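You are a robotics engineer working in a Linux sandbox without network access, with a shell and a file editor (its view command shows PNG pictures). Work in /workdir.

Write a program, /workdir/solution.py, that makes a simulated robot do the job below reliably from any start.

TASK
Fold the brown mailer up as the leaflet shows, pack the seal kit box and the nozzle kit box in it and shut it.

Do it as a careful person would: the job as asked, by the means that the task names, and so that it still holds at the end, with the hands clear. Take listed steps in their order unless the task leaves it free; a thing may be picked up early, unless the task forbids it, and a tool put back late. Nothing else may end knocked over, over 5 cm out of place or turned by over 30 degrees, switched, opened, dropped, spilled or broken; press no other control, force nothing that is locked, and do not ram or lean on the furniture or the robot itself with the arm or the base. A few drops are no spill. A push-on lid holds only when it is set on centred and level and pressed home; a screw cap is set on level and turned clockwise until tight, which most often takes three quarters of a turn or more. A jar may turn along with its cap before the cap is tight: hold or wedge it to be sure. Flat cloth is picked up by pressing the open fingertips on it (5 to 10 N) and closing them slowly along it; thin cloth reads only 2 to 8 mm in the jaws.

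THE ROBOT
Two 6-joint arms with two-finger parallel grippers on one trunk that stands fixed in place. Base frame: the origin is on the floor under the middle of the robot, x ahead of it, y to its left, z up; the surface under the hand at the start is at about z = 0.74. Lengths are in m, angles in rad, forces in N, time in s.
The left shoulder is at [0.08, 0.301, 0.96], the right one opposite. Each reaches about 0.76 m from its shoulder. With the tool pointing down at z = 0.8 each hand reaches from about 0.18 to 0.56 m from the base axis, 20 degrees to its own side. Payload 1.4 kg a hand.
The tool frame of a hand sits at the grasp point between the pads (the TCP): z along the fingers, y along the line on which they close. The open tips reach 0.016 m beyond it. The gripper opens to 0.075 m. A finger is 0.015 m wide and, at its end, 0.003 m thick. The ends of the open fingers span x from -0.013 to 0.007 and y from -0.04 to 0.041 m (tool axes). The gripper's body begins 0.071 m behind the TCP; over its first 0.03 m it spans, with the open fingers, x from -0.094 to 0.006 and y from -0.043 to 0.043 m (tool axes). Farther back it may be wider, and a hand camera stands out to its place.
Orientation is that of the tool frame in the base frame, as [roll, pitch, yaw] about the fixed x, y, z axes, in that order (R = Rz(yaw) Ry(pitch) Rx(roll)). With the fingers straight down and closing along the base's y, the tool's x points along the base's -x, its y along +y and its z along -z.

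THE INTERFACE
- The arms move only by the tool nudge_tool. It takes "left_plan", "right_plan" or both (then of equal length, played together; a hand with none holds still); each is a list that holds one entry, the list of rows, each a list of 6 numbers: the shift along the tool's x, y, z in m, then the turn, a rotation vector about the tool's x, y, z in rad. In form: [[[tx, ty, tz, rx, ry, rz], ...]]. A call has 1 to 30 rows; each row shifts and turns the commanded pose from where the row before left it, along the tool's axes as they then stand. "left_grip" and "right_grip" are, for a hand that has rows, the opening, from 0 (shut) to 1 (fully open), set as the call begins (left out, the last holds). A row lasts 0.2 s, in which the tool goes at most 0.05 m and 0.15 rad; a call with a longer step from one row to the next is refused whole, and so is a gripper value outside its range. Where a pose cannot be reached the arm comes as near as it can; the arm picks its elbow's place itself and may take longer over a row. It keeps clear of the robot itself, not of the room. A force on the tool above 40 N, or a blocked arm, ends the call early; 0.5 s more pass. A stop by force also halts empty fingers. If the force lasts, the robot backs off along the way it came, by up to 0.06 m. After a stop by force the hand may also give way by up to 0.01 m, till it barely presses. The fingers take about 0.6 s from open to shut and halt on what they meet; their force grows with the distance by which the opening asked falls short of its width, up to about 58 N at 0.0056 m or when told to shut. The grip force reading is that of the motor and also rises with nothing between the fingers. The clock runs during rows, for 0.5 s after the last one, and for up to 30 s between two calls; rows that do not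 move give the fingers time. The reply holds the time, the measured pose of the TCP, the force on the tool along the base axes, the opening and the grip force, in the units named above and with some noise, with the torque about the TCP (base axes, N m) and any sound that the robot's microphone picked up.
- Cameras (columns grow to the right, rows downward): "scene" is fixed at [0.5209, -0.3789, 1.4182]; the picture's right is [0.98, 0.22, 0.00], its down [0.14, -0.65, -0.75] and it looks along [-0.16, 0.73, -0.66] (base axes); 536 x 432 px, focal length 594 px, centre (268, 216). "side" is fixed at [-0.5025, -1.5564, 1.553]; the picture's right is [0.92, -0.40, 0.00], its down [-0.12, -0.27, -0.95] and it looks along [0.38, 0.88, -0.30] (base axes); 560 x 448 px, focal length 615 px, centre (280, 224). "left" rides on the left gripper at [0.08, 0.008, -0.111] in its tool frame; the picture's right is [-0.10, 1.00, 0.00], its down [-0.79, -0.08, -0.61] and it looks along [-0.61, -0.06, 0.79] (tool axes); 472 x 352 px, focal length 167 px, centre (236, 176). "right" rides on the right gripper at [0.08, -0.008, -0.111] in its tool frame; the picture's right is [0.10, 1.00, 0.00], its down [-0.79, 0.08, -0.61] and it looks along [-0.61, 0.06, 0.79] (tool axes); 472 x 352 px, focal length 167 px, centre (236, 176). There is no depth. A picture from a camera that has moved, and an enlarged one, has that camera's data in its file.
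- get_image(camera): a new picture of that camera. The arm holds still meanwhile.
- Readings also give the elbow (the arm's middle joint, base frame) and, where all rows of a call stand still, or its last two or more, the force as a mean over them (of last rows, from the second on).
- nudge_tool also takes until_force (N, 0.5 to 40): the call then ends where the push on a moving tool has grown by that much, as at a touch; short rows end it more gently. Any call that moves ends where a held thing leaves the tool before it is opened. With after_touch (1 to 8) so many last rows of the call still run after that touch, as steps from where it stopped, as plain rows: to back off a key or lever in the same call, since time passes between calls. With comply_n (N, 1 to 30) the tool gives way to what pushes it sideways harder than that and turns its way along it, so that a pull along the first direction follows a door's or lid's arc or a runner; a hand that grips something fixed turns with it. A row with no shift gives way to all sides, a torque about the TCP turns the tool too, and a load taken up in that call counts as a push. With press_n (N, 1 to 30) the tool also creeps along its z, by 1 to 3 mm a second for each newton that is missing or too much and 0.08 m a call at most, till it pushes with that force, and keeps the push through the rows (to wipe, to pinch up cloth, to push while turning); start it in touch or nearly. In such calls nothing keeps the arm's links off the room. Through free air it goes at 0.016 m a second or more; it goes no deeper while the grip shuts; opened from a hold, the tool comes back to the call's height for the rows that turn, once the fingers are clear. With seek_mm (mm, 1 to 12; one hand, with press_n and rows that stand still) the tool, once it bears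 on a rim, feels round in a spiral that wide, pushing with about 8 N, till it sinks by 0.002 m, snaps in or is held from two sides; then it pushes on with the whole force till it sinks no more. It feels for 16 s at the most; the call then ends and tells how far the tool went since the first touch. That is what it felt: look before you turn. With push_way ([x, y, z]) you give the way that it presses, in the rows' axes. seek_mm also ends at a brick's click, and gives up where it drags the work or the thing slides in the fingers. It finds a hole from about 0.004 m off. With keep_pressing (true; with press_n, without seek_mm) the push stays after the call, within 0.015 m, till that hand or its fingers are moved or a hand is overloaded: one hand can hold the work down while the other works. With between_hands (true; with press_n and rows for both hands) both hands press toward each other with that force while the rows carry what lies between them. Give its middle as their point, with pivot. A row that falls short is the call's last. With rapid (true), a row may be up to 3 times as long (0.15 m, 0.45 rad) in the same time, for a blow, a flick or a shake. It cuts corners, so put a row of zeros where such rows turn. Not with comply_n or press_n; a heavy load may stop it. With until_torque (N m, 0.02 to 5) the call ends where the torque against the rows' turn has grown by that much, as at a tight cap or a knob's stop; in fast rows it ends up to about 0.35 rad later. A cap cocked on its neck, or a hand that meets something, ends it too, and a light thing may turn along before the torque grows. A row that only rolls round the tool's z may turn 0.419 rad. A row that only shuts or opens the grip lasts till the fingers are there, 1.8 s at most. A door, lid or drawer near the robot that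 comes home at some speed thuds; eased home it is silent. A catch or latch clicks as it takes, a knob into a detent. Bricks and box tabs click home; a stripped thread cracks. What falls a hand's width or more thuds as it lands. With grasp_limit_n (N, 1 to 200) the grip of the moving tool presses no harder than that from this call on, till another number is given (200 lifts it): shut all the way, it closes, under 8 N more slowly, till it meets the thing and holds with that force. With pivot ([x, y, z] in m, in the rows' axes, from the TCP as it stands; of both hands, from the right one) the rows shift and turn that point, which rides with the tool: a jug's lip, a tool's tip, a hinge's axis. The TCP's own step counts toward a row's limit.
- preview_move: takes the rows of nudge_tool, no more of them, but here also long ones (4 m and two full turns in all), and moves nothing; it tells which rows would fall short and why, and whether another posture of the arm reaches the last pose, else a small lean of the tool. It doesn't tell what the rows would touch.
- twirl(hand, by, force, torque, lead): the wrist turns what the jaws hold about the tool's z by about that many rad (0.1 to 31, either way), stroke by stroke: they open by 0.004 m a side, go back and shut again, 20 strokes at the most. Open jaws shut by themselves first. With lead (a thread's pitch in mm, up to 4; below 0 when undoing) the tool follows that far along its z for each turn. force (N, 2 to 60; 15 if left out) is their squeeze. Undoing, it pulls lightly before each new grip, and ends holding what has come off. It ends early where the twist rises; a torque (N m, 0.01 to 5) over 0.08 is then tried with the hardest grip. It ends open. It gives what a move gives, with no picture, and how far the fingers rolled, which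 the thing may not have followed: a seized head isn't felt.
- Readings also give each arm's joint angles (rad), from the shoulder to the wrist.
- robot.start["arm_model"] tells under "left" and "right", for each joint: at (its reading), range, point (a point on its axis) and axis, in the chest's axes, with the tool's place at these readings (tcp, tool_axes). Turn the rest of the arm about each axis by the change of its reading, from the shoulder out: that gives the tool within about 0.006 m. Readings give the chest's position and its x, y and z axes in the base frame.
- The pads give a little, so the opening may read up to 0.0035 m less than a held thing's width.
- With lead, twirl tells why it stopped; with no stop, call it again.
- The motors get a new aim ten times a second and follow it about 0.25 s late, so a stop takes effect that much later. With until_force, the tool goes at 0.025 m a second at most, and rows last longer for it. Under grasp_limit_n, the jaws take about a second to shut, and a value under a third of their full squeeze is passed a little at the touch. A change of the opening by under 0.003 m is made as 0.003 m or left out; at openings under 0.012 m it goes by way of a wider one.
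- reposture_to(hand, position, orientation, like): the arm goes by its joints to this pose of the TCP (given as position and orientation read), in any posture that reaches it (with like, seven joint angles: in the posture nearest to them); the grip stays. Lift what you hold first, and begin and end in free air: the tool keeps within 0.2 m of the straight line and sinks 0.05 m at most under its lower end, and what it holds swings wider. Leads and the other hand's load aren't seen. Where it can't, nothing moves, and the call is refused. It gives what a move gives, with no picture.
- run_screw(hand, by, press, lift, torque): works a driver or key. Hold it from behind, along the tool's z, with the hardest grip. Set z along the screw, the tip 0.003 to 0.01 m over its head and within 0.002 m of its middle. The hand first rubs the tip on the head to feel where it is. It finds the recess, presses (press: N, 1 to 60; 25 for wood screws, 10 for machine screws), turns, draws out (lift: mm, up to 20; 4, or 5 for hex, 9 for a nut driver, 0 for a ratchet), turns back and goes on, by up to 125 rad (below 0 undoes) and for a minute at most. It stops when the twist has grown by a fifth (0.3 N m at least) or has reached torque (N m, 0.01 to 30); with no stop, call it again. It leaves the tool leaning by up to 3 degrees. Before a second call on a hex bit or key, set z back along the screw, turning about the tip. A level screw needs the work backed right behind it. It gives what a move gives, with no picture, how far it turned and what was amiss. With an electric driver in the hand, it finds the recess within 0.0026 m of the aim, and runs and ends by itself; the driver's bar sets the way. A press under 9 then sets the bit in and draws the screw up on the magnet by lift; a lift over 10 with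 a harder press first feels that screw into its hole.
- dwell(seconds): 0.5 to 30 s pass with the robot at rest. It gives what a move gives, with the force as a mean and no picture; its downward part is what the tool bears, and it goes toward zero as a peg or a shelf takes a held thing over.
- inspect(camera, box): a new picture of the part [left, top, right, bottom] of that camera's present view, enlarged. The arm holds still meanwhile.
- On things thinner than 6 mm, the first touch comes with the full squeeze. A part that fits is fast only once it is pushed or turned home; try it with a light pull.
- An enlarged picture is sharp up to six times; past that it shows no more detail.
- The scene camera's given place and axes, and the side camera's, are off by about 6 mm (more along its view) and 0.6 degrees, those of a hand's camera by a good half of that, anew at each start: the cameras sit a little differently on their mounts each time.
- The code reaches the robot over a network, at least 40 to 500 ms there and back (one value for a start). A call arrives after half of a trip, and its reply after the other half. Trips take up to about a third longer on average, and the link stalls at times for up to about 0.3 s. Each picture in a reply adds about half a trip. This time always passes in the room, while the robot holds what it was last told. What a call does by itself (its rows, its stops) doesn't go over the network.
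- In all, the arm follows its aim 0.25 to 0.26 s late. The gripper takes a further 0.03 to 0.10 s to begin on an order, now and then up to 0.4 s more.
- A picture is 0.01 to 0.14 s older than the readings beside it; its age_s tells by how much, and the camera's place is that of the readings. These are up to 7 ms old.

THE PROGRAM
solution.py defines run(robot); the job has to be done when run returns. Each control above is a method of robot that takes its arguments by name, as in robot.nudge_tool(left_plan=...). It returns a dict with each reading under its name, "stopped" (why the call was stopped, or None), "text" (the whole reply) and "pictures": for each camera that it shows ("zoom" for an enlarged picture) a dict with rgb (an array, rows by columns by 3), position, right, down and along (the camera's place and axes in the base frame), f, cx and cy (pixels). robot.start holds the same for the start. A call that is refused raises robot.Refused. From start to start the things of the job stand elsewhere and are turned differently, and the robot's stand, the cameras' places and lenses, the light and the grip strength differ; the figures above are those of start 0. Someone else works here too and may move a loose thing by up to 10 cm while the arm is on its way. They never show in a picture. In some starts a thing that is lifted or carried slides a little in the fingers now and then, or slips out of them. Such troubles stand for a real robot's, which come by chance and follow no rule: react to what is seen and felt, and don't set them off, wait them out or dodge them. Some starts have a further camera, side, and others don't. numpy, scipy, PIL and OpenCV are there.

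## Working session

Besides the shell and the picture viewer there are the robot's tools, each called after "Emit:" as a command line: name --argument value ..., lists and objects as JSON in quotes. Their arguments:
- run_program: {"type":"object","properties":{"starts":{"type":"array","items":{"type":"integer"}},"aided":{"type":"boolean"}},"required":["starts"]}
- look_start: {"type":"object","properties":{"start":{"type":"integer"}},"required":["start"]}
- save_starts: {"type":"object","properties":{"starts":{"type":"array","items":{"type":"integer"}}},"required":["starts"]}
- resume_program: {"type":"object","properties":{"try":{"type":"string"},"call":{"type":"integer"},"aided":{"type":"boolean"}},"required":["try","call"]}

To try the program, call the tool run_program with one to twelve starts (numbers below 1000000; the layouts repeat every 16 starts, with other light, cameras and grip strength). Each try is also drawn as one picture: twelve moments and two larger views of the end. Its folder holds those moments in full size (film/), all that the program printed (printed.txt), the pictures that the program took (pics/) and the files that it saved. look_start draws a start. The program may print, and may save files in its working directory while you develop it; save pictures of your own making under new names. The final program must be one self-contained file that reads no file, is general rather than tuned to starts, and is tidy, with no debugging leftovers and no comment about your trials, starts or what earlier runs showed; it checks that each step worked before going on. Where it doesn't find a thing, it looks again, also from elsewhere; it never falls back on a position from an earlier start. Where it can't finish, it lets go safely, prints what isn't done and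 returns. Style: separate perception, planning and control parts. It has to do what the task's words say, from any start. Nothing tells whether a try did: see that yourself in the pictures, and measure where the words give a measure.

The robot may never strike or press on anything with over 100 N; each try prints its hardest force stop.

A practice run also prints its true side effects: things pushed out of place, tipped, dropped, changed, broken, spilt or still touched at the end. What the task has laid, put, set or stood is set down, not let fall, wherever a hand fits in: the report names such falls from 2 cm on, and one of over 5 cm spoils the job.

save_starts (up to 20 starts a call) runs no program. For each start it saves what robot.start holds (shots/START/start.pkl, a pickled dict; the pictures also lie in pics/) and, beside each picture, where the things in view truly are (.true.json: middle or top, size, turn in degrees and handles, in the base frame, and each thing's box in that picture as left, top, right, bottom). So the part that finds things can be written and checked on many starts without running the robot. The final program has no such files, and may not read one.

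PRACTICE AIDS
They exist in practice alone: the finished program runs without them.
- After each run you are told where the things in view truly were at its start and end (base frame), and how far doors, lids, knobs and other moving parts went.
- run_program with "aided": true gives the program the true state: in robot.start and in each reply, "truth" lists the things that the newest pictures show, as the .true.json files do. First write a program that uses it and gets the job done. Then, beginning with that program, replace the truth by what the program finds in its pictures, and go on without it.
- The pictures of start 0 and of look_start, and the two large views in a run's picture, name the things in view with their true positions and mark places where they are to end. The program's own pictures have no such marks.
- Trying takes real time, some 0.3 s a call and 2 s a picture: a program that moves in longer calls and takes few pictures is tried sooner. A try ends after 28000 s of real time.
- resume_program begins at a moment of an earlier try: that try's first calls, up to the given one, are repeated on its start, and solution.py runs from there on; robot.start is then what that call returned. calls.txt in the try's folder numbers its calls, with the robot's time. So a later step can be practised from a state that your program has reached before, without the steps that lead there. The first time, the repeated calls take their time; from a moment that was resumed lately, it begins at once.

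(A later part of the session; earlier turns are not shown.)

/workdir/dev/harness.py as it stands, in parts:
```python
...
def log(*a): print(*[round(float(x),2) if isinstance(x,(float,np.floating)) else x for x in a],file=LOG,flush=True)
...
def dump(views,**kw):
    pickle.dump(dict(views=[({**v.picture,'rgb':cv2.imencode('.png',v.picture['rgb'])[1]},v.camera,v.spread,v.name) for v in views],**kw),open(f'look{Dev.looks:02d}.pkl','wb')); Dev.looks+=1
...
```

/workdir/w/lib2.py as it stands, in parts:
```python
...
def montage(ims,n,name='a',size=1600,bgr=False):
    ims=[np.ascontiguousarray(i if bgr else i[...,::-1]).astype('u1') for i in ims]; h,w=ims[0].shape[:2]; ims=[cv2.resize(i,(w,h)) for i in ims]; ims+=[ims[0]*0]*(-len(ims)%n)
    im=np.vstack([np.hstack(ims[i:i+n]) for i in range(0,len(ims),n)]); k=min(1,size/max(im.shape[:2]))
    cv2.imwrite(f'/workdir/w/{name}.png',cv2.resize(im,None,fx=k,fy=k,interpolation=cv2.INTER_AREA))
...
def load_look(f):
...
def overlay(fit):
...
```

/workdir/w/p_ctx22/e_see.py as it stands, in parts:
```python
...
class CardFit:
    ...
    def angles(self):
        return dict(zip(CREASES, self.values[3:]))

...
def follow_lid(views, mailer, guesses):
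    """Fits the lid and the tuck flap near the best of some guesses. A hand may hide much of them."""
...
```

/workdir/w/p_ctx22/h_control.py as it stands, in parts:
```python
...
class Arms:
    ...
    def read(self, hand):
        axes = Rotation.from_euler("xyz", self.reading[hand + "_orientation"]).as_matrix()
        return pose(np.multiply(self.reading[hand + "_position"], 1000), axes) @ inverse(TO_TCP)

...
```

```bash
cd /workdir && cat > w/tk2.py <<'E'
import glob,re
for d in sorted(glob.glob('runs/10[45]_*')):
    L=open(d+'/log.txt').read().split('STEP ')
    for part in L:
        if not part.startswith('shutting'): continue
        out=[];seen=''
        for l in part.split('\n')[1:]:
            m=re.search(r'seen (\S+) .*dy=(\S+) true (\S+) r(\S+) r2\[ *(\S+) +(\S+)\]',l)
            if m: seen=f"s{m[1]} t{m[3]} r{m[4]} dy{m[2]}"; continue
            m=re.search(r'\] (\d+),(\d+) lag \[ *(\S+) +(\S+) *\] lead \[ *(\S+) +(\S+) +(\S+) *\]',l)
            if m and int(m[2])>=116 and int(m[1])<=47: out.append(f"{m[1]}:[{float(m[3]):.0f} {float(m[4]):.0f}] {seen}"); seen=''
            if 'lost' in l: out.append('LOST '+seen)
        print(d[9:],part.split('\n')[0][17:],'\n     ',' | '.join(out))
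E
python3 w/tk2.py; grep -n "def follow_lid" -A22 p/e_see.py
```

```text
start101 right 0.3 x=0.0 flip=-1.0 pitch=10.0 
      4:[-3 3] s2,42 t7,114 r39 dy2 | 8:[-3 -0] s8,111 t8,115 r41 dy2 | 20:[1 1] s23,117 t20,119 r41 dy2 | 35:[2 1] s37,95 t35,119 r41 dy2 | 35:[2 1] s37,84 t34,132 r38 dy-3 | 47:[-1 -3] 
start102 right 0.3 x=0.0 flip=-1.0 pitch=10.0 
      4:[9 5] s8,118 t8,119 r32 dy0 | 8:[-7 -0]  | 20:[-8 3] s12,125 t11,127 r49 dy-2 | 35:[-9 0] s23,131 t21,132 r53 dy-5 | 47:[-12 -2] 
start103 right 0.3 x=0.0 flip=-1.0 pitch=10.0 
      4:[-3 -2] s3,119 t6,117 r39 dy0 | 8:[-2 2] s6,117 t7,120 r43 dy-1 | 20:[-0 2] s20,120 t18,123 r42 dy-0 | 35:[-2 1] s32,123 t30,124 r46 dy-0 | 47:[1 -0] 
start104 left 1.0 x=0.0 flip=1.0 pitch=20.0 
      4:[-8 -4] s1,119 t2,120 r45 dy0 | 8:[-4 6]  | 20:[-3 6] s16,118 t14,128 r48 dy-1 | 35:[1 3] s28,128 t26,129 r50 dy-9 | 47:[-7 1] 
start107 right 1.0 x=0.0 flip=1.0 pitch=-10.0 
      4:[-2 -1] s3,119 t6,117 r40 dy1 | 8:[-2 2] s5,120 t5,120 r44 dy-2 | 20:[-2 4]  | 35:[-3 0] s32,124 t28,126 r48 dy-1 | 47:[-1 -0] 
start109 right 0.3 x=0.0 flip=-1.0 pitch=10.0 
      4:[-1 -1] s3,116 t6,115 r39 dy2 | 8:[-2 1] s7,116 t7,118 r43 dy-1 | 20:[0 2] s20,120 t18,122 r43 dy-0 | 35:[-2 0] s31,115 t29,124 r46 dy-0 | 47:[-1 -0] 
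start110 right 1.0 x=0.0 flip=-1.0 pitch=20.0 
      4:[-2 4] s3,117 t8,114 r36 dy2 | 8:[-2 2] s9,113 t9,116 r40 dy3 | 20:[0 1] s21,115 t19,118 r42 dy2 | 35:[3 2] s35,114 t33,120 r43 dy-0 | 47:[3 1] 
start111 right 0.1 x=0.0 flip=-1.0 pitch=0.0 
      4:[-0 -1] s4,115 t5,117 r42 dy-0 | 8:[-4 2] s5,117 t5,120 r45 dy-0 | 20:[-1 4] s20,114 t17,126 r45 dy-0 | 35:[-2 2] s32,104 t30,126 r47 dy-0 | 35:[-2 2] s30,135 t28,136 r46 dy-6 | 47:[-8 -0] 
start96 left 0.2 x=0.0 flip=1.0 pitch=10.0 
      4:[2 1] s5,118 t6,118 r36 dy0 | 8:[-4 2] s8,120 t8,121 r39 dy-1 | 20:[-3 2] s17,122 t15,125 r45 dy-0 | 35:[-6 -0] s28,105 t26,127 r49 dy0 | 35:[-5 0] s27,109 t24,133 r47 dy-5 | 35:[-9 0] s28,138 t25,139 r46 dy-2 | 47:[-8 -3] 
start97 left 0.3 x=0.0 flip=1.0 pitch=10.0 
      4:[-2 -1] s3,117 t6,118 r40 dy-4 | 8:[-4 3] s5,121 t6,122 r44 dy0 | 20:[1 4] s20,119 t18,124 r44 dy-0 | LOST s32,93 t30,125 r46 dy-2
start97 left 0.3 x=0.0 flip=1.0 pitch=10.0 
      4:[-8 -4] s1,119 t2,120 r41 dy-0 | 8:[-3 2] s6,119 t6,120 r43 dy0 | 20:[-1 4] s18,118 t16,126 r46 dy-0 | 35:[-2 2] s24,131 t22,132 r54 dy-10 | 47:[-7 2] 
start97 left 0.4 x=0.0 flip=1.0 pitch=10.0 
      4:[-5 -3] s2,118 t2,120 r41 dy0 | 8:[-3 2] s4,119 t4,121 r44 dy-0 | 20:[-1 2]  | 35:[-1 1] s32,112 t30,125 r45 dy-2 | 47:[-1 -3] 
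start112 left 0.3 x=0.0 flip=1.0 pitch=10.0 
      4:[-4 5] s4,120 t8,118 r35 dy1 | 8:[-2 2] s6,117 t7,119 r43 dy-1 | 20:[1 2] s21,118 t19,120 r41 dy-0 | 35:[-2 0] s32,122 t30,122 r45 dy0 | 47:[-2 -0] 
start115 left 1.7 x=-20.0 flip=1.0 pitch=20.0 
      4:[-1 -0] s4,120 t5,121 r42 dy-1 | 8:[-3 6] s7,123 t8,124 r43 dy-0 | 20:[-4 4] s17,115 t15,128 r45 dy-1 | 35:[-5 1] s19,135 t18,138 r54 dy-12 | 47:[-19 -4] 
start116 left 0.3 x=0.0 flip=1.0 pitch=10.0 
      4:[-2 -1] s3,121 t3,122 r42 dy-0 | 8:[-3 4] s6,122 t6,123 r43 dy-0 | 20:[-2 4]  | 35:[-4 1] s29,129 t26,131 r49 dy-2 | 47:[-4 -0] 
start117 right 0.4 x=0.0 flip=-1.0 pitch=10.0 
      4:[-4 3] s1,116 t6,113 r39 dy3 | 8:[-5 -0] s11,109 t11,110 r39 dy7 | 8:[3 0]  | 20:[4 -0] s25,111 t22,118 r36 dy-1 | 35:[3 -0] s38,115 t36,122 r35 dy-2 | 47:[4 1] 
start118 right 0.8 x=0.0 flip=-1.0 pitch=10.0 
      LOST s4,21 t6,104 r38 dy2
start118 right 1.3 x=0.0 flip=-1.0 pitch=10.0 
      LOST s8,9 t8,99 r31 dy1
start118 right 2.1 x=0.0 flip=-1.0 pitch=20.0 
      4:[6 2] s6,115 t7,116 r32 dy-0 | 8:[-7 -2]  | 20:[-5 1] s14,120 t13,125 r45 dy-0 | LOST s27,31 t24,128 r49 dy-0
start118 right 0.9 x=0.0 flip=-1.0 pitch=10.0 
      4:[-9 -5] s0,119 t0,122 r42 dy-0 | 8:[-4 4] s4,120 t2,124 r47 dy0 | 20:[-2 3] s17,117 t14,126 r47 dy-1 | 35:[-0 -0]  | 47:[1 -2] 
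start121 right 0.2 x=0.0 flip=-1.0 pitch=0.0 
      4:[-4 -2] s2,117 t5,116 r42 dy0 | 8:[0 3]  | 20:[0 7] s17,117 t15,128 r50 dy-4 | 35:[-5 2] s29,129 t26,129 r52 dy-1 | 47:[-3 -1] 
start122 right 0.6 x=0.0 flip=-1.0 pitch=10.0 
      4:[-1 4] s2,116 t5,115 r40 dy1 | 8:[-4 1] s4,115 t5,118 r43 dy-1 | 20:[-2 1] s19,120 t16,120 r43 dy-1 | 35:[0 -0]  | 47:[-0 0] 
start124 right 1.5 x=0.0 flip=1.0 pitch=-20.0 
      4:[-2 2] s3,113 t5,115 r42 dy1 | 8:[-5 0] s6,117 t7,118 r41 dy1 | 20:[-2 0]  | 35:[0 -2] s32,120 t31,120 r42 dy-2 | 47:[-0 -2] 
start126 right 0.9 x=0.0 flip=-1.0 pitch=10.0 
      4:[-6 3] s1,117 t8,113 r34 dy3 | 8:[-1 1] s10,113 t10,114 r40 dy2 | 20:[3 -1] s22,116 t20,116 r40 dy0 | 35:[4 -1] s36,116 t34,116 r40 dy-2 | 47:[4 0] 
start127 left 1.8 x=20.0 flip=-1.0 pitch=20.0 
      4:[-5 -3] s2,118 t4,121 r43 dy1 | 8:[-6 5] s4,117 t5,125 r44 dy0 | 20:[-2 4] s18,129 t16,127 r45 dy-1 | 35:[-4 3] s28,121 t26,131 r51 dy-5 | 47:[-2 -3] 
331:def follow_lid(views, mailer, guesses):
332-    """Fits the lid and the tuck flap near the best of some guesses. A hand may hide much of them."""
333-    fits = [CardFit(views, mailer, angles, (10, 2), {"lid": 12, "tuck": 15}) for angles in guesses]
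334-    for fit in fits:
335-        for index, most in ((0, 30), (1, 30), (0, 9), (1, 9), (3 + CREASES.index("lid"), 15), (3 + CREASES.index("tuck"), 18)):
336-            fit.scan(index, fit.values[index] + most / 3 * vec(0, 1, -1, 2, -2, 3, -3), fit.overlap if index < 2 else fit.likeness)
337-        fit.expected = fit.values.copy()
338-        fit.refine((10, 7, 5, 4, 3, 3))
339-    return max(fits, key=lambda fit: fit.count * fit.agreement + 15 * (fit is fits[0]))
340-
341-
342-def search_mailer(views, angles, near):
343-    """Places at which the mailer in this shape best covers the card's colour in the pictures."""
344-    x, y, yaw = grid(range(-150, 151, 12), range(-150, 151, 12), range(-60, 61, 8))
345-    places, points = near @ pose(np.c_[x, y, 0 * x], turn(Z, yaw)), card_points(angles)
346-    points = points[np.unique(np.floor(points / 30), axis=0, return_index=True)[1]]
347-    scores = sum(view.sample(cv2.GaussianBlur(view.evidence, (0, 0), view.f / 150), view.pixels(apply(places, points)), 0).sum(1) for view in views)
348-    for _ in range(3):
349-        yield places[scores.argmax()]
350-        scores[carry_length(places[scores.argmax()], places) < 50] = -np.inf
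351-
352-
353-def locate_camera(view, blank):
```

```bash
cd /workdir && sed -n 150,330p p/e_see.py; cat > w/fl.py <<'E'
exec(open('/workdir/w/lib2.py').read())
ims=[]
for f in sys.argv[1:]:
    V,d=load_look(f); G=[g for _,g in d['guesses']]; M=d['guesses'][0][0]
    for g in (G[:1],G):
        fit=follow_lid(V,M,g); print(f,round(fit.agreement,2),fit.count,round(fit.angles['lid']),round(fit.angles['tuck']),'true',round(d['truth'][1]['lid']),round(d['truth'][1]['tuck'])); ims+=overlay(fit)
montage(ims,4,size=1600)
E
python3 w/fl.py runs/105_start118/look{69,72,79}.pkl
```

```text
        across = unit(np.cross(np.cross(normal, outward), points - eye))
        across *= np.where((across * outward).sum(1) < 0, -1, 1)[:, None]
        lift = np.sign((across * normal).sum(1)) * BOARD / 2
        before, behind = np.split(gap_to_card(poses, eye, np.vstack([points - outward, points + lift[:, None] * normal + 2.5 * across])), 2)
        which = np.flatnonzero((before > -4) & (behind > 8))
        return which, lift[which], across[which], np.isfinite(behind[which])


BLANK, RIMS = blank_map(1), Rims(5)
OUTLINES = np.array([np.c_[np.pad(panel.outline, ((0, 12 - len(panel.outline)), (0, 0)), "edge"), np.full(12, BOARD / 2)]
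                     for panel in PANELS.values()])


def gap_to_card(poses, eye, points):
    """How far beyond each point the line of sight first meets the card (below 0: in front of it)."""
    back = inverse(poses).astype(np.float32)
    start, way = apply(back, eye.astype(np.float32))[:, None], unit(points - eye).astype(np.float32) @ back[:, :3, :3].swapaxes(1, 2)
    length = (BOARD / 2 - start[..., 2]) / (way[..., 2] + np.float32(1e-7))
    cells = (np.clip(start[..., k] + length * way[..., k] + len(BLANK) / 2, 0, len(BLANK) - 1).astype(np.int32) for k in (0, 1))
    hit = BLANK[tuple(cells)] == np.arange(1, len(poses) + 1)[:, None]
    return np.where(hit, length, np.inf).min(0) - np.linalg.norm(points - eye, axis=1)


CREASES = list(PANELS)[1:]


class CardFit:
    """Fits the mailer to pictures. The values are x, y, yaw, the crease angles, and six for the error of each camera."""
    SHAPE = 3 + len(CREASES)

    def __init__(self, views, mailer, angles, place_spread=(0, 0), angle_spreads=None):
        self.views = views
        self.expected = np.r_[place_of(mailer)[:2], yaw_of(mailer), [angles.get(name, 0) for name in CREASES], np.zeros(6 * len(views))]
        self.spreads = np.r_[np.repeat(place_spread, (2, 1)), [(angle_spreads or {}).get(name, 0) for name in CREASES],
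                             np.ravel([view.spread for view in views])]
        self.values = self.expected.copy()

    @property
    def mailer(self):
        return on_table(*self.values[:3])

    @property
    def angles(self):
        return dict(zip(CREASES, self.values[3:]))

    @staticmethod
    def poses(values):
        return on_table(*values[:3]) @ np.array(list(panel_poses(dict(zip(CREASES, values[3:]))).values()))

    def cameras(self, values):
        return [nudged(view.camera, change) for view, change in zip(self.views, values[self.SHAPE:].reshape(-1, 6))]

    def overlap(self, values):
        """The area of the mailer's outline that shows as card, less that which shows as table (mm^2 a picture)."""
        solids = apply(self.poses(values), OUTLINES)
        return np.mean([view.covered(view.evidence, solids, camera) for view, camera in zip(self.views, self.cameras(values))])

    def likeness(self, values):
        """The overlap, with credit for the contours that run over other card where the pictures have an edge."""
        poses = self.poses(values)
        all_edges = [self.edges(view, camera, poses, 2) for view, camera in zip(self.views, self.cameras(values))]
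        return self.overlap(values) + 14 * np.mean([(edges.found - .35)[edges.on_card & edges.shown].sum() for edges in all_edges])

    def scan(self, index, candidates, score):
        trials = np.tile(self.values, (len(candidates), 1))
        trials[:, index] = candidates
        self.values = max(trials, key=score)

    def edges(self, view, camera, poses, reach):
        """Looks across each contour for its edge in the picture, up to `reach` pixels to either side."""
        which, lift, across, on_card = RIMS.contours(poses, place_of(camera))
        points = RIMS.placed(poses, which, lift)
        pixels = view.pixels(points, camera)
        normals = view.pixels(points + across, camera) - pixels
        scale, normals = np.linalg.norm(normals, axis=1), unit(normals)
        offsets = np.arange(-reach - 2.5, reach + 2.6, .5)
        lines = pixels[:, None] + offsets[:, None] * normals[:, None]
        warmth, light, card = (view.sample(image, lines) for image in (view.warmth, view.light, view.card))
        step = np.nan_to_num(np.where(on_card[:, None], 2 * np.abs(light[:, :-4] - light[:, 4:]), warmth[:, :-4] - warmth[:, 4:]))
        proper = (card[:, :-10] > .5) & np.where(on_card[:, None], card[:, 10:] > .5, card[:, 10:] < .5)
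        strength = np.where(proper, step[:, 3:-3], 0)
        best = (np.minimum(strength, .3) + .3 * strength) * np.exp(-.5 * (offsets[5:-5] / reach) ** 2)
        near = best.argmax(1)[:, None] + np.arange(1, 6)
        weights = np.maximum(np.take_along_axis(step, near, 1), 1e-4) ** 2
        shift = (weights * offsets[near + 2]).sum(1) / weights.sum(1)
        found = np.take_along_axis(strength, near[:, :1] - 1, 1)[:, 0] > .13
        return Edges(which, lift, normals, pixels + shift[:, None] * normals, scale, on_card, found, np.abs(view.sample(view.evidence, pixels[:, None] - 3 * normals[:, None], 0))[:, 0] > .5)

    def misses(self, values, all_edges):
        poses = self.poses(values)
        return np.concatenate([((view.pixels(RIMS.placed(poses, edges.which, edges.lift), camera) - edges.pixels) * edges.normals).sum(1)
                               for view, camera, edges in zip(self.views, self.cameras(values), all_edges)])

    def refine(self, reaches):
        """Draws the contours onto the edges, looking less far for them each time."""
        free = np.flatnonzero(self.spreads)
        for reach in reaches:
            poses = self.poses(self.values)
            all_edges = [self.edges(view, camera, poses, reach) for view, camera in zip(self.views, self.cameras(self.values))]
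            scale, on_card, found, shown = (np.concatenate([getattr(edges, name) for edges in all_edges]) for name in ("scale", "on_card", "found", "shown"))
            misses = self.misses(self.values, all_edges)
            slopes = np.array([self.misses(self.values + .02 * step, all_edges) - misses for step in np.eye(len(self.values))[free]]).T / .02
            change, noise = np.zeros(len(free)), np.hypot(.5, np.where(on_card, 1.5, .4) * scale)
            for _ in range(5):
                weights = found / (noise ** 2 + (misses + slopes @ change) ** 2 / max(1, reach / 5) ** 2) / 4
                information = (slopes.T * weights) @ slopes + np.diag(self.spreads[free] ** -2)
                change = -np.linalg.solve(information, (slopes.T * weights) @ misses + (self.values - self.expected)[free] / self.spreads[free] ** 2)
            self.values[free] += change
        self.doubts = np.zeros_like(self.values)
        self.doubts[free] = np.sqrt(np.diag(np.linalg.inv(information)))
        met = found & (np.abs(misses + slopes @ change) < 3 * noise)
        self.count, self.agreement = (met & ~on_card).sum(), (met & ~on_card).sum() / max(((shown | met) & ~on_card).sum(), 1)
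        self.all_edges, self.met, self.shown = all_edges, met, shown | met
        return self

    def unborne(self):
        """The ears and wings whose contours the pictures mostly do not bear out."""
        owners = np.concatenate([RIMS.owner[edges.which] for edges in self.all_edges])
        met, shown = (dict(zip(PANELS, np.bincount(owners, counted, len(PANELS)))) for counted in (self.met, self.shown))
        return [name for name in unlocked(self.angles) if name.endswith(("ear", "wing")) and shown[name] > max(20, 1.8 * met[name])]


@dataclass
class Edges:
    which: np.ndarray
    lift: np.ndarray
    normals: np.ndarray
    pixels: np.ndarray
    scale: np.ndarray
    on_card: np.ndarray
    found: np.ndarray
    shown: np.ndarray


def locked(angles):
    """The creases that rolled side walls hold square."""
    sums = {side: sum(angles[f"{side} {name}"] for name in ("outer", "top", "inner")) for side in SIDES}
    rolled = [side for side in SIDES if angles[side + " outer"] > 80 and sums[side] > 255]
    return [name for name in CREASES if "wing" not in name and name.split()[0] in rolled + ["front", "back"] * (len(rolled) // 2)]


def unlocked(angles):
    return [name for name in CREASES if name not in locked(angles)]


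def fit_shape(views, guesses, loose):
    """Fits the mailer, starting from the best of some guesses at its place and shape; the first is the likeliest.

    The creases named in `loose` may have any angle.
    """
    loose, fast = [name for name in loose if "top" not in name], locked(guesses[0][1])
    spreads = {name: 25 if name in loose else 0 if name in fast else 6 if name in ("front", "back") else 3 for name in CREASES}
    starts = [CardFit(views, mailer, angles, (20, 5), spreads) for mailer, angles in guesses]
    fit, shapes = max(starts, key=lambda fit: fit.overlap(fit.values) + 300 * (fit is starts[0])), slice(3, CardFit.SHAPE)

    def likely(values):
        return fit.likeness(values) - 60 * np.minimum(np.abs(values - starts[0].expected)[shapes] / 25, 2).sum()

    for span in (1, .35):
        for index, most in zip((0, 1, 2, 0, 1), (24, 24, 6, 12, 12)):
            fit.scan(index, fit.values[index] + most * span * np.linspace(-1, 1, 9), fit.overlap)
        if span == 1:
            fit.scan(shapes, np.unique([start.expected[shapes] for start in starts], axis=0), likely)
        for name in loose:
            index = 3 + CREASES.index(name)
            trials = np.r_[fit.values[index], np.arange(-10, 131, 7) if span == 1 else fit.values[index] + np.arange(-9, 10, 3)]
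            fit.scan(index, np.minimum(trials, 92 if name == "lid" else 140), likely)
    fit.expected = fit.values.copy()
    return fit.refine((10, 7, 5, 4, 3, 3))


def fit_mailer(views, guesses, loose):
    """Fits the mailer's shape, then looks afresh for any flap that is not seen where the fit has it."""
    fit = fit_shape(views, guesses, loose)
    if fit.angles["lid"] < 70:
        other = fit_shape(views, [(fit.mailer, fit.angles)], fit.unborne()) if fit.unborne() else fit
        return other if other.met.sum() > fit.met.sum() + 40 else fit
    shut = CardFit(views, fit.mailer, fit.angles | SHUT, (3, 1)).refine((4, 3, 3))
    return fit if fit.overlap(fit.values) > shut.overlap(shut.values) + 50 else shut        # unless card stands out of it


runs/105_start118/look69.pkl 0.87 345 4 104 true 6 104
runs/105_start118/look69.pkl 0.94 338 4 21 true 6 104
runs/105_start118/look72.pkl 0.89 344 8 97 true 8 99
runs/105_start118/look72.pkl 0.93 355 8 9 true 8 99
runs/105_start118/look79.pkl 0.89 316 26 109 true 24 128
runs/105_start118/look79.pkl 0.92 331 27 31 true 24 128
```

View /workdir/w/a.png

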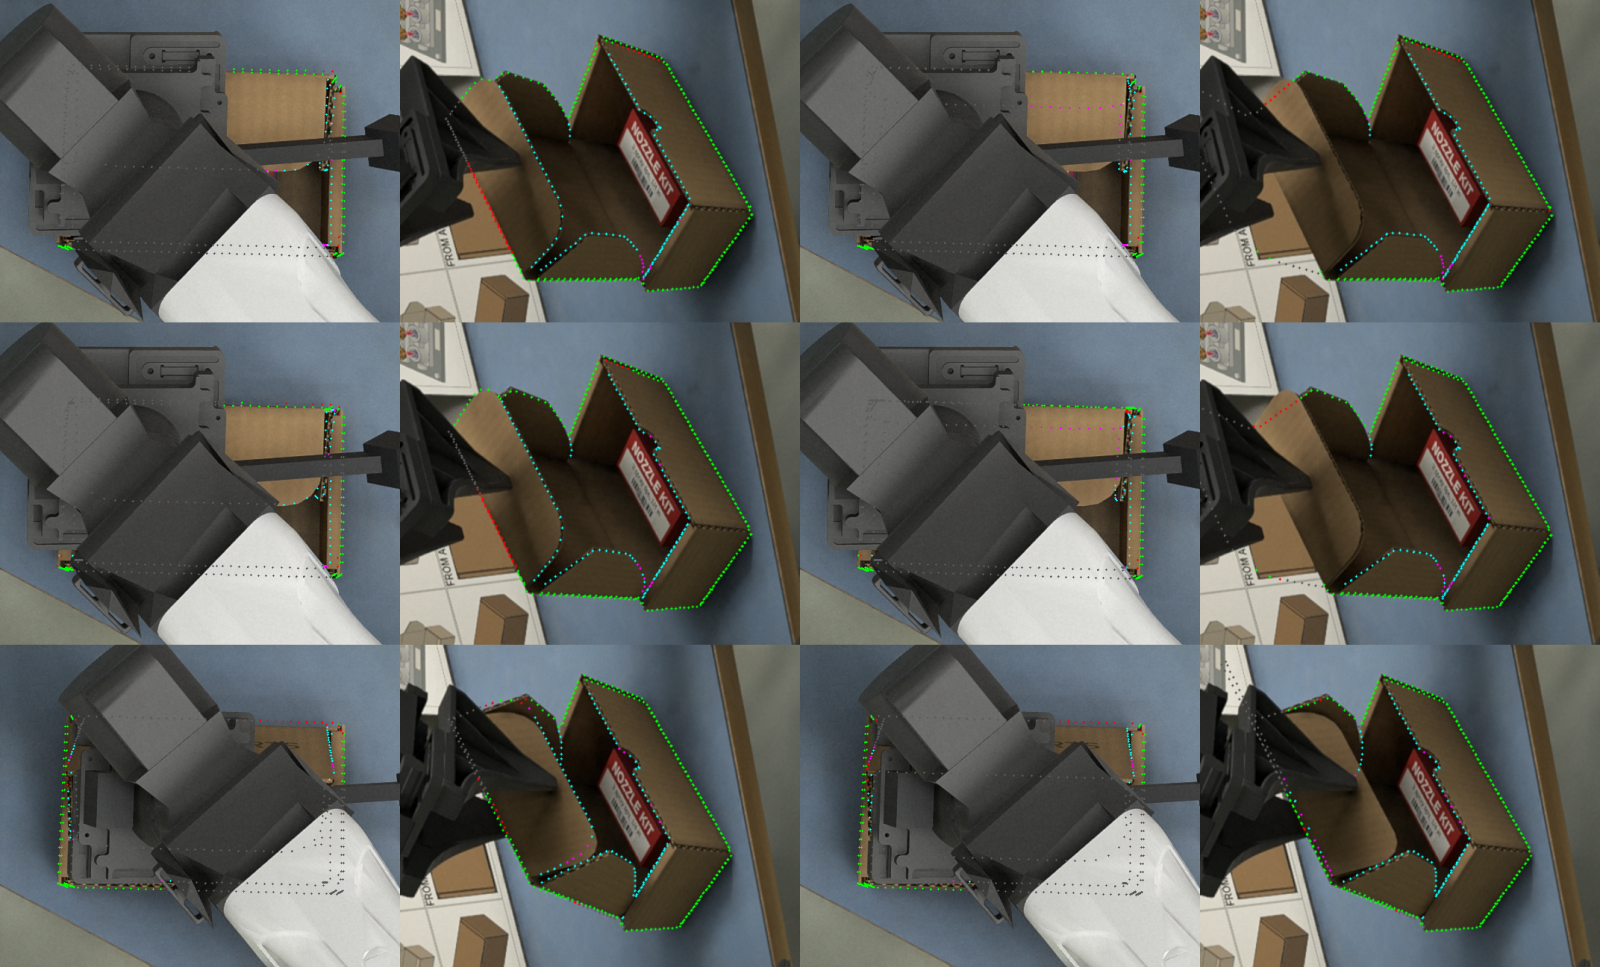

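```bash
cd /workdir && cat > w/fl2.py <<'E'
exec(open('/workdir/w/lib2.py').read())
import glob,re,pickle,multiprocessing as mp
def one(f):
    x=pickle.load(open(f,'rb'))
    if 'truth' not in x: return None
    V,d=load_look(f); G=[g for _,g in d['guesses']]; M=d['guesses'][0][0]; t=d['truth'][1]
    if G[0]['lid']<60 and len(G)==3 and G[0]['lid']>10: G=G+[G[0]|{'lid':G[0]['lid']-8,'tuck':132}]
    fits=[follow_lid(V,M,[g]) for g in G]
    return f,len(d['guesses']),(G[0]['lid'],G[0]['tuck']),(t['lid'],t['tuck']),[(ft.angles['lid'],ft.angles['tuck'],ft.agreement,ft.count,ft.met.sum(),ft.shown.sum()) for ft in fits]
if __name__=='__main__':
    fs=sorted(sum([glob.glob(p+'/look*.pkl') for p in glob.glob('runs/09[4-9]_*')+glob.glob('runs/10[0-5]_*')],[]))
    with mp.Pool(2) as p: R=[r for r in p.map(one,fs,8) if r]
    pickle.dump(R,open('w/fl2.pkl','wb')); print(len(R))
E
time OMP_NUM_THREADS=1 timeout 560 python3 w/fl2.py 2>&1 | tail -3
```

```text
229
real	1m43.624s
user	3m18.934s
sys	0m1.421s
```

```bash
cd /workdir && cat p/h_control.py | sed -n 1,175p; ./lg.sh runs/105_start126 300 | tail -5; cat runs/105_start126/printed.txt | tail -5
```

```text
# ======================================================================================
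# Control
# ======================================================================================

TO_TCP = pose(-TCP_TO_TIP * Z)


def row_between(a, b):
    """The step from one pose of a hand to another, in the robot's terms."""
    change = inverse(a @ TO_TCP) @ b @ TO_TCP
    return [*(place_of(change) / 1000).tolist(), *to_rotvec(change).tolist()]


def short_of(a, b, distance, angle):
    """The pose on the way from a to b that is short of b by so much."""
    shift, swing = np.minimum(np.divide((distance, angle), np.maximum(apart(a, b), 1e-3)), 1)
    return pose(place_of(blend(b, a, shift)), blend(b, a, swing))


class Barred(Trouble):
    """The robot will not let an arm go where it was sent."""


@dataclass
class Way:
    """A true pose for a hand in the base frame, with the force that its point `at` is to exert there and a moment (N mm)."""
    tool: np.ndarray
    force: np.ndarray = field(default_factory=lambda: np.zeros(3))
    at: np.ndarray = field(default_factory=lambda: np.zeros(3))
    moment: np.ndarray = field(default_factory=lambda: np.zeros(3))

    def toward(self, other, t):
        return Way(blend(self.tool, other.tool, t), self.force + t * (other.force - self.force),
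                   self.at + t * (other.at - self.at), self.moment + t * (other.moment - self.moment))


class Arms:
    """Moves the hands along true poses and keeps the newest readings."""
    MOST_FORCE = 22

    def __init__(self, robot):
        self.robot, self.reading, self.clicks = robot, robot.start, 0
        self.effort = 1.0       # the share of the most force that is used; it is eased whenever the robot stops an arm
        self.models = {hand: ArmModel(hand, inverse(self.read(hand)) @ picture_pose(robot.start["pictures"][hand]))
                       for hand in HANDS}
        self.aim, self.rests = {hand: self.read(hand) for hand in HANDS}, dict.fromkeys(HANDS, 1)
        self.last = {hand: Way(self.tool(hand)) for hand in HANDS}
        self.grips = {hand: self.opening(hand) for hand in HANDS}

    def call(self, name, **arguments):
        try:
            reply = getattr(self.robot, name)(**arguments)
        except self.robot.Refused as reason:
            raise Trouble(f"{name} was refused: {reason}") from None
        self.clicks += sum("click" in line for line in reply["text"].splitlines() if line.startswith("heard"))
        if "left_position" in reply:
            self.reading = reply
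        return reply

    def read(self, hand):
        axes = Rotation.from_euler("xyz", self.reading[hand + "_orientation"]).as_matrix()
        return pose(np.multiply(self.reading[hand + "_position"], 1000), axes) @ inverse(TO_TCP)

    def joints(self, hand):
        return solve(hand, self.read(hand))

    def tool(self, hand):
        return self.models[hand].tool(self.joints(hand))

    def calibrate(self, hand, sightings):
        """Fits an arm's model to these sightings, and works out anew where its hand was last sent."""
        self.models[hand].fit(sightings)
        self.last[hand] = Way(self.models[hand].tool(solve(hand, self.aim[hand])))

    def opening(self, hand):
        return self.reading[hand + "_gripper_width"] * 1000

    def points(self, hand):
        return arm_points(*(arm_parts(hand, solve(hand, tool), self.opening(hand)) for tool in (self.tool(hand), self.aim[hand])))

    def wait(self, seconds):
        self.call("dwell", seconds=seconds)

    def move(self, ways, step=8, swing=7, rest=0, openings=None, **options):
        """Leads each hand through its list of ways, by `step` mm and `swing` degrees a row at the most."""
        rows = {hand: [] for hand in ways}
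        for number in range(max(map(len, ways.values()))):
            goals = {hand: path[min(number, len(path) - 1)] for hand, path in ways.items()}
            count = 1 + int(max(max(*np.divide(apart(self.last[hand].tool, goal.tool), (step, swing)),
                                    np.linalg.norm(goal.force - self.last[hand].force) / 5) for hand, goal in goals.items()))
            for hand, goal in goals.items():
                rows[hand] += [self.last[hand].toward(goal, (k + 1) / count) for k in range(count)]
                self.last[hand] = goal
        rows = {hand: path + path[-1:] * rest for hand, path in rows.items()}
        grips = {hand + "_grip": float(np.clip(width / FULL_OPENING, 0, 1)) for hand, width in (openings or {}).items()}
        self.grips.update(openings or {})
        self.play(rows, grips, options)

    def play(self, rows, grips, options):
        """Sends the rows, and follows what the robot makes of them. A push may fall short of its force, but no move of its pose."""
        done, total, slips = 0, max(map(len, rows.values())), 0
        while done < total:
            aims = {hand: list(itertools.accumulate(path[done:done + 30], partial(self.next_aim, hand), initial=self.aim[hand]))
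                    for hand, path in rows.items()}
            plans = {hand + "_plan": [[row_between(a, b) for a, b in zip(path, path[1:])]] for hand, path in aims.items()}
            reply = self.call("nudge_tool", **plans, **grips, **options)
            barred = re.findall(r"(left|right) hand out of reach.*?row (\d+).*?short by ([\d.]+) m and ([\d.]+) rad", reply["text"])
            count, grips = min([30, total - done] + [int(row) for _, row, _, _ in barred]), {}
            self.aim.update({hand: path[count] for hand, path in aims.items()})
            if reply["stopped"]:
                self.aim, self.rests = {hand: self.read(hand) for hand in HANDS}, dict.fromkeys(HANDS, 0)
                slipped = "left the tool" in reply["stopped"] and re.search(r"row (\d+)", reply["stopped"])
                if not slipped or slips == 3:
                    self.give_up(Trouble(f"a move ended early: {reply['stopped']}"))
                done, total, slips = done + int(slipped[1]) - 1, total + 2, slips + 1
                rows = {hand: (rows.get(hand, []) + [self.last[hand]] * total)[:total] for hand in HANDS}
                continue
            done += count
            for hand, _, metres, rad in barred:
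                self.aim[hand], self.rests[hand] = short_of(*aims[hand][count - 1:count + 1], 1000 * float(metres), np.degrees(float(rad))), 1
                if rows[hand][done - 1].force.any():
                    self.ease()
                elif float(metres) > .008 or float(rad) > .08:
                    self.give_up(Barred("an arm could not follow its way"))

    def ease(self):
        self.effort = max(.86 * self.effort, .6)

    def give_up(self, trouble):
        self.ease()
        self.last = {hand: Way(self.tool(hand)) for hand in HANDS}
        raise trouble

    def settle(self, hand):
        """In free air a hand rests about where it is told to. That puts right the note of its aim, which every stop upsets."""
        self.rests[hand] = 1 if carry_length(self.aim[hand], self.read(hand)) > 9 else self.rests[hand] + 1
        if self.rests[hand] == 1 and carry_length(self.aim[hand], self.read(hand)) > 5: log('   settled', hand, *apart(self.aim[hand], self.read(hand)))  #D
        self.aim[hand] = blend(self.aim[hand], self.read(hand), max(1 / self.rests[hand], .12))

    def next_aim(self, hand, aim, way):
        """The pose to be commanded after this one, a row's step toward a way."""
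        force = way.force / max(np.linalg.norm(way.force) / self.MOST_FORCE / self.effort, 1)
        goal = forward(hand, command_for(hand, self.models[hand].command(way.tool), force, way.at, way.moment, self.effort))
        shift, swing = np.reshape(row_between(aim, goal), (2, 3))
        shift, swing = shift * 49 / max(np.linalg.norm(shift), .049), swing * .149 / max(np.linalg.norm(swing), .149)
        return aim @ TO_TCP @ pose(shift, from_rotvec(swing)) @ inverse(TO_TCP)

    def grip(self, hand, opening, force=200, rest=3):
        self.move({hand: [self.last[hand]]}, rest=rest, openings={hand: opening}, grasp_limit_n=force)

    def travel(self, hand, goal, opening, scene, load=None):
        """Takes a hand through free air to a pose. Where the robot bars the way, it tries a wider one."""
        for wary in (0, 12):
            with suppress(Barred):
                return self.follow_route(hand, goal, opening, scene, load, wary)
        return self.follow_route(hand, goal, opening, scene, load, 25)

    def follow_route(self, hand, goal, opening, scene, load, wary):
        """The hand's opening changes on the way, unless it carries a load."""
        def router(width):
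            return Router(hand, width, scene, self.points(OTHER[hand]), load, wary)

        def withdraw(width):
            corners = router(width).way_out(solve(hand, self.last[hand].tool))
            if len(corners) > 1:
                self.move({hand: [Way(forward(hand, q)) for q in corners[1:]]}, step=12)

        q = solve(hand, self.last[hand].tool)
        if joint_margin(q) < .06:
            self.move({hand: [Way(forward(hand, np.clip(q, JOINT_LOW + (.07, .07, .6, .07, .07, .07), JOINT_HIGH - .07)))]})
        withdraw(self.opening(hand))
        self.settle(hand)
        if not load and abs(opening - self.opening(hand)) > 3:
            withdraw(max(opening, self.opening(hand)))
            self.grip(hand, opening, rest=2)
STEP shutting the lid right 0.9 x=0.0 flip=-1.0 pitch=10.0 | [899] 4,2 lag [0.8 -3.8] lead [0 0 0] R err[1.2 -0.8 3.8] w56.4 | [900] 20,6 lag [-3.9 -1.4] lead [0.3 -1.5 0] R err[0.7 3.2 3.2] w56.3 | [901] 16,25 lag [0.3 0.9] lead [-1.2 -2.1 0] R err[1.1 1.1 1.1] w56.3 | [902] 8,45 lag [1.8 -2.2] lea
FINISHED
END lt=91 rfe=89 rbe=90 rw=93 ro=90 rt=86 ri=94
took 2425.15

raising the tuck flap: the tuck flap did not come up
creasing the front wall: the right hand has no clear way in or out
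```

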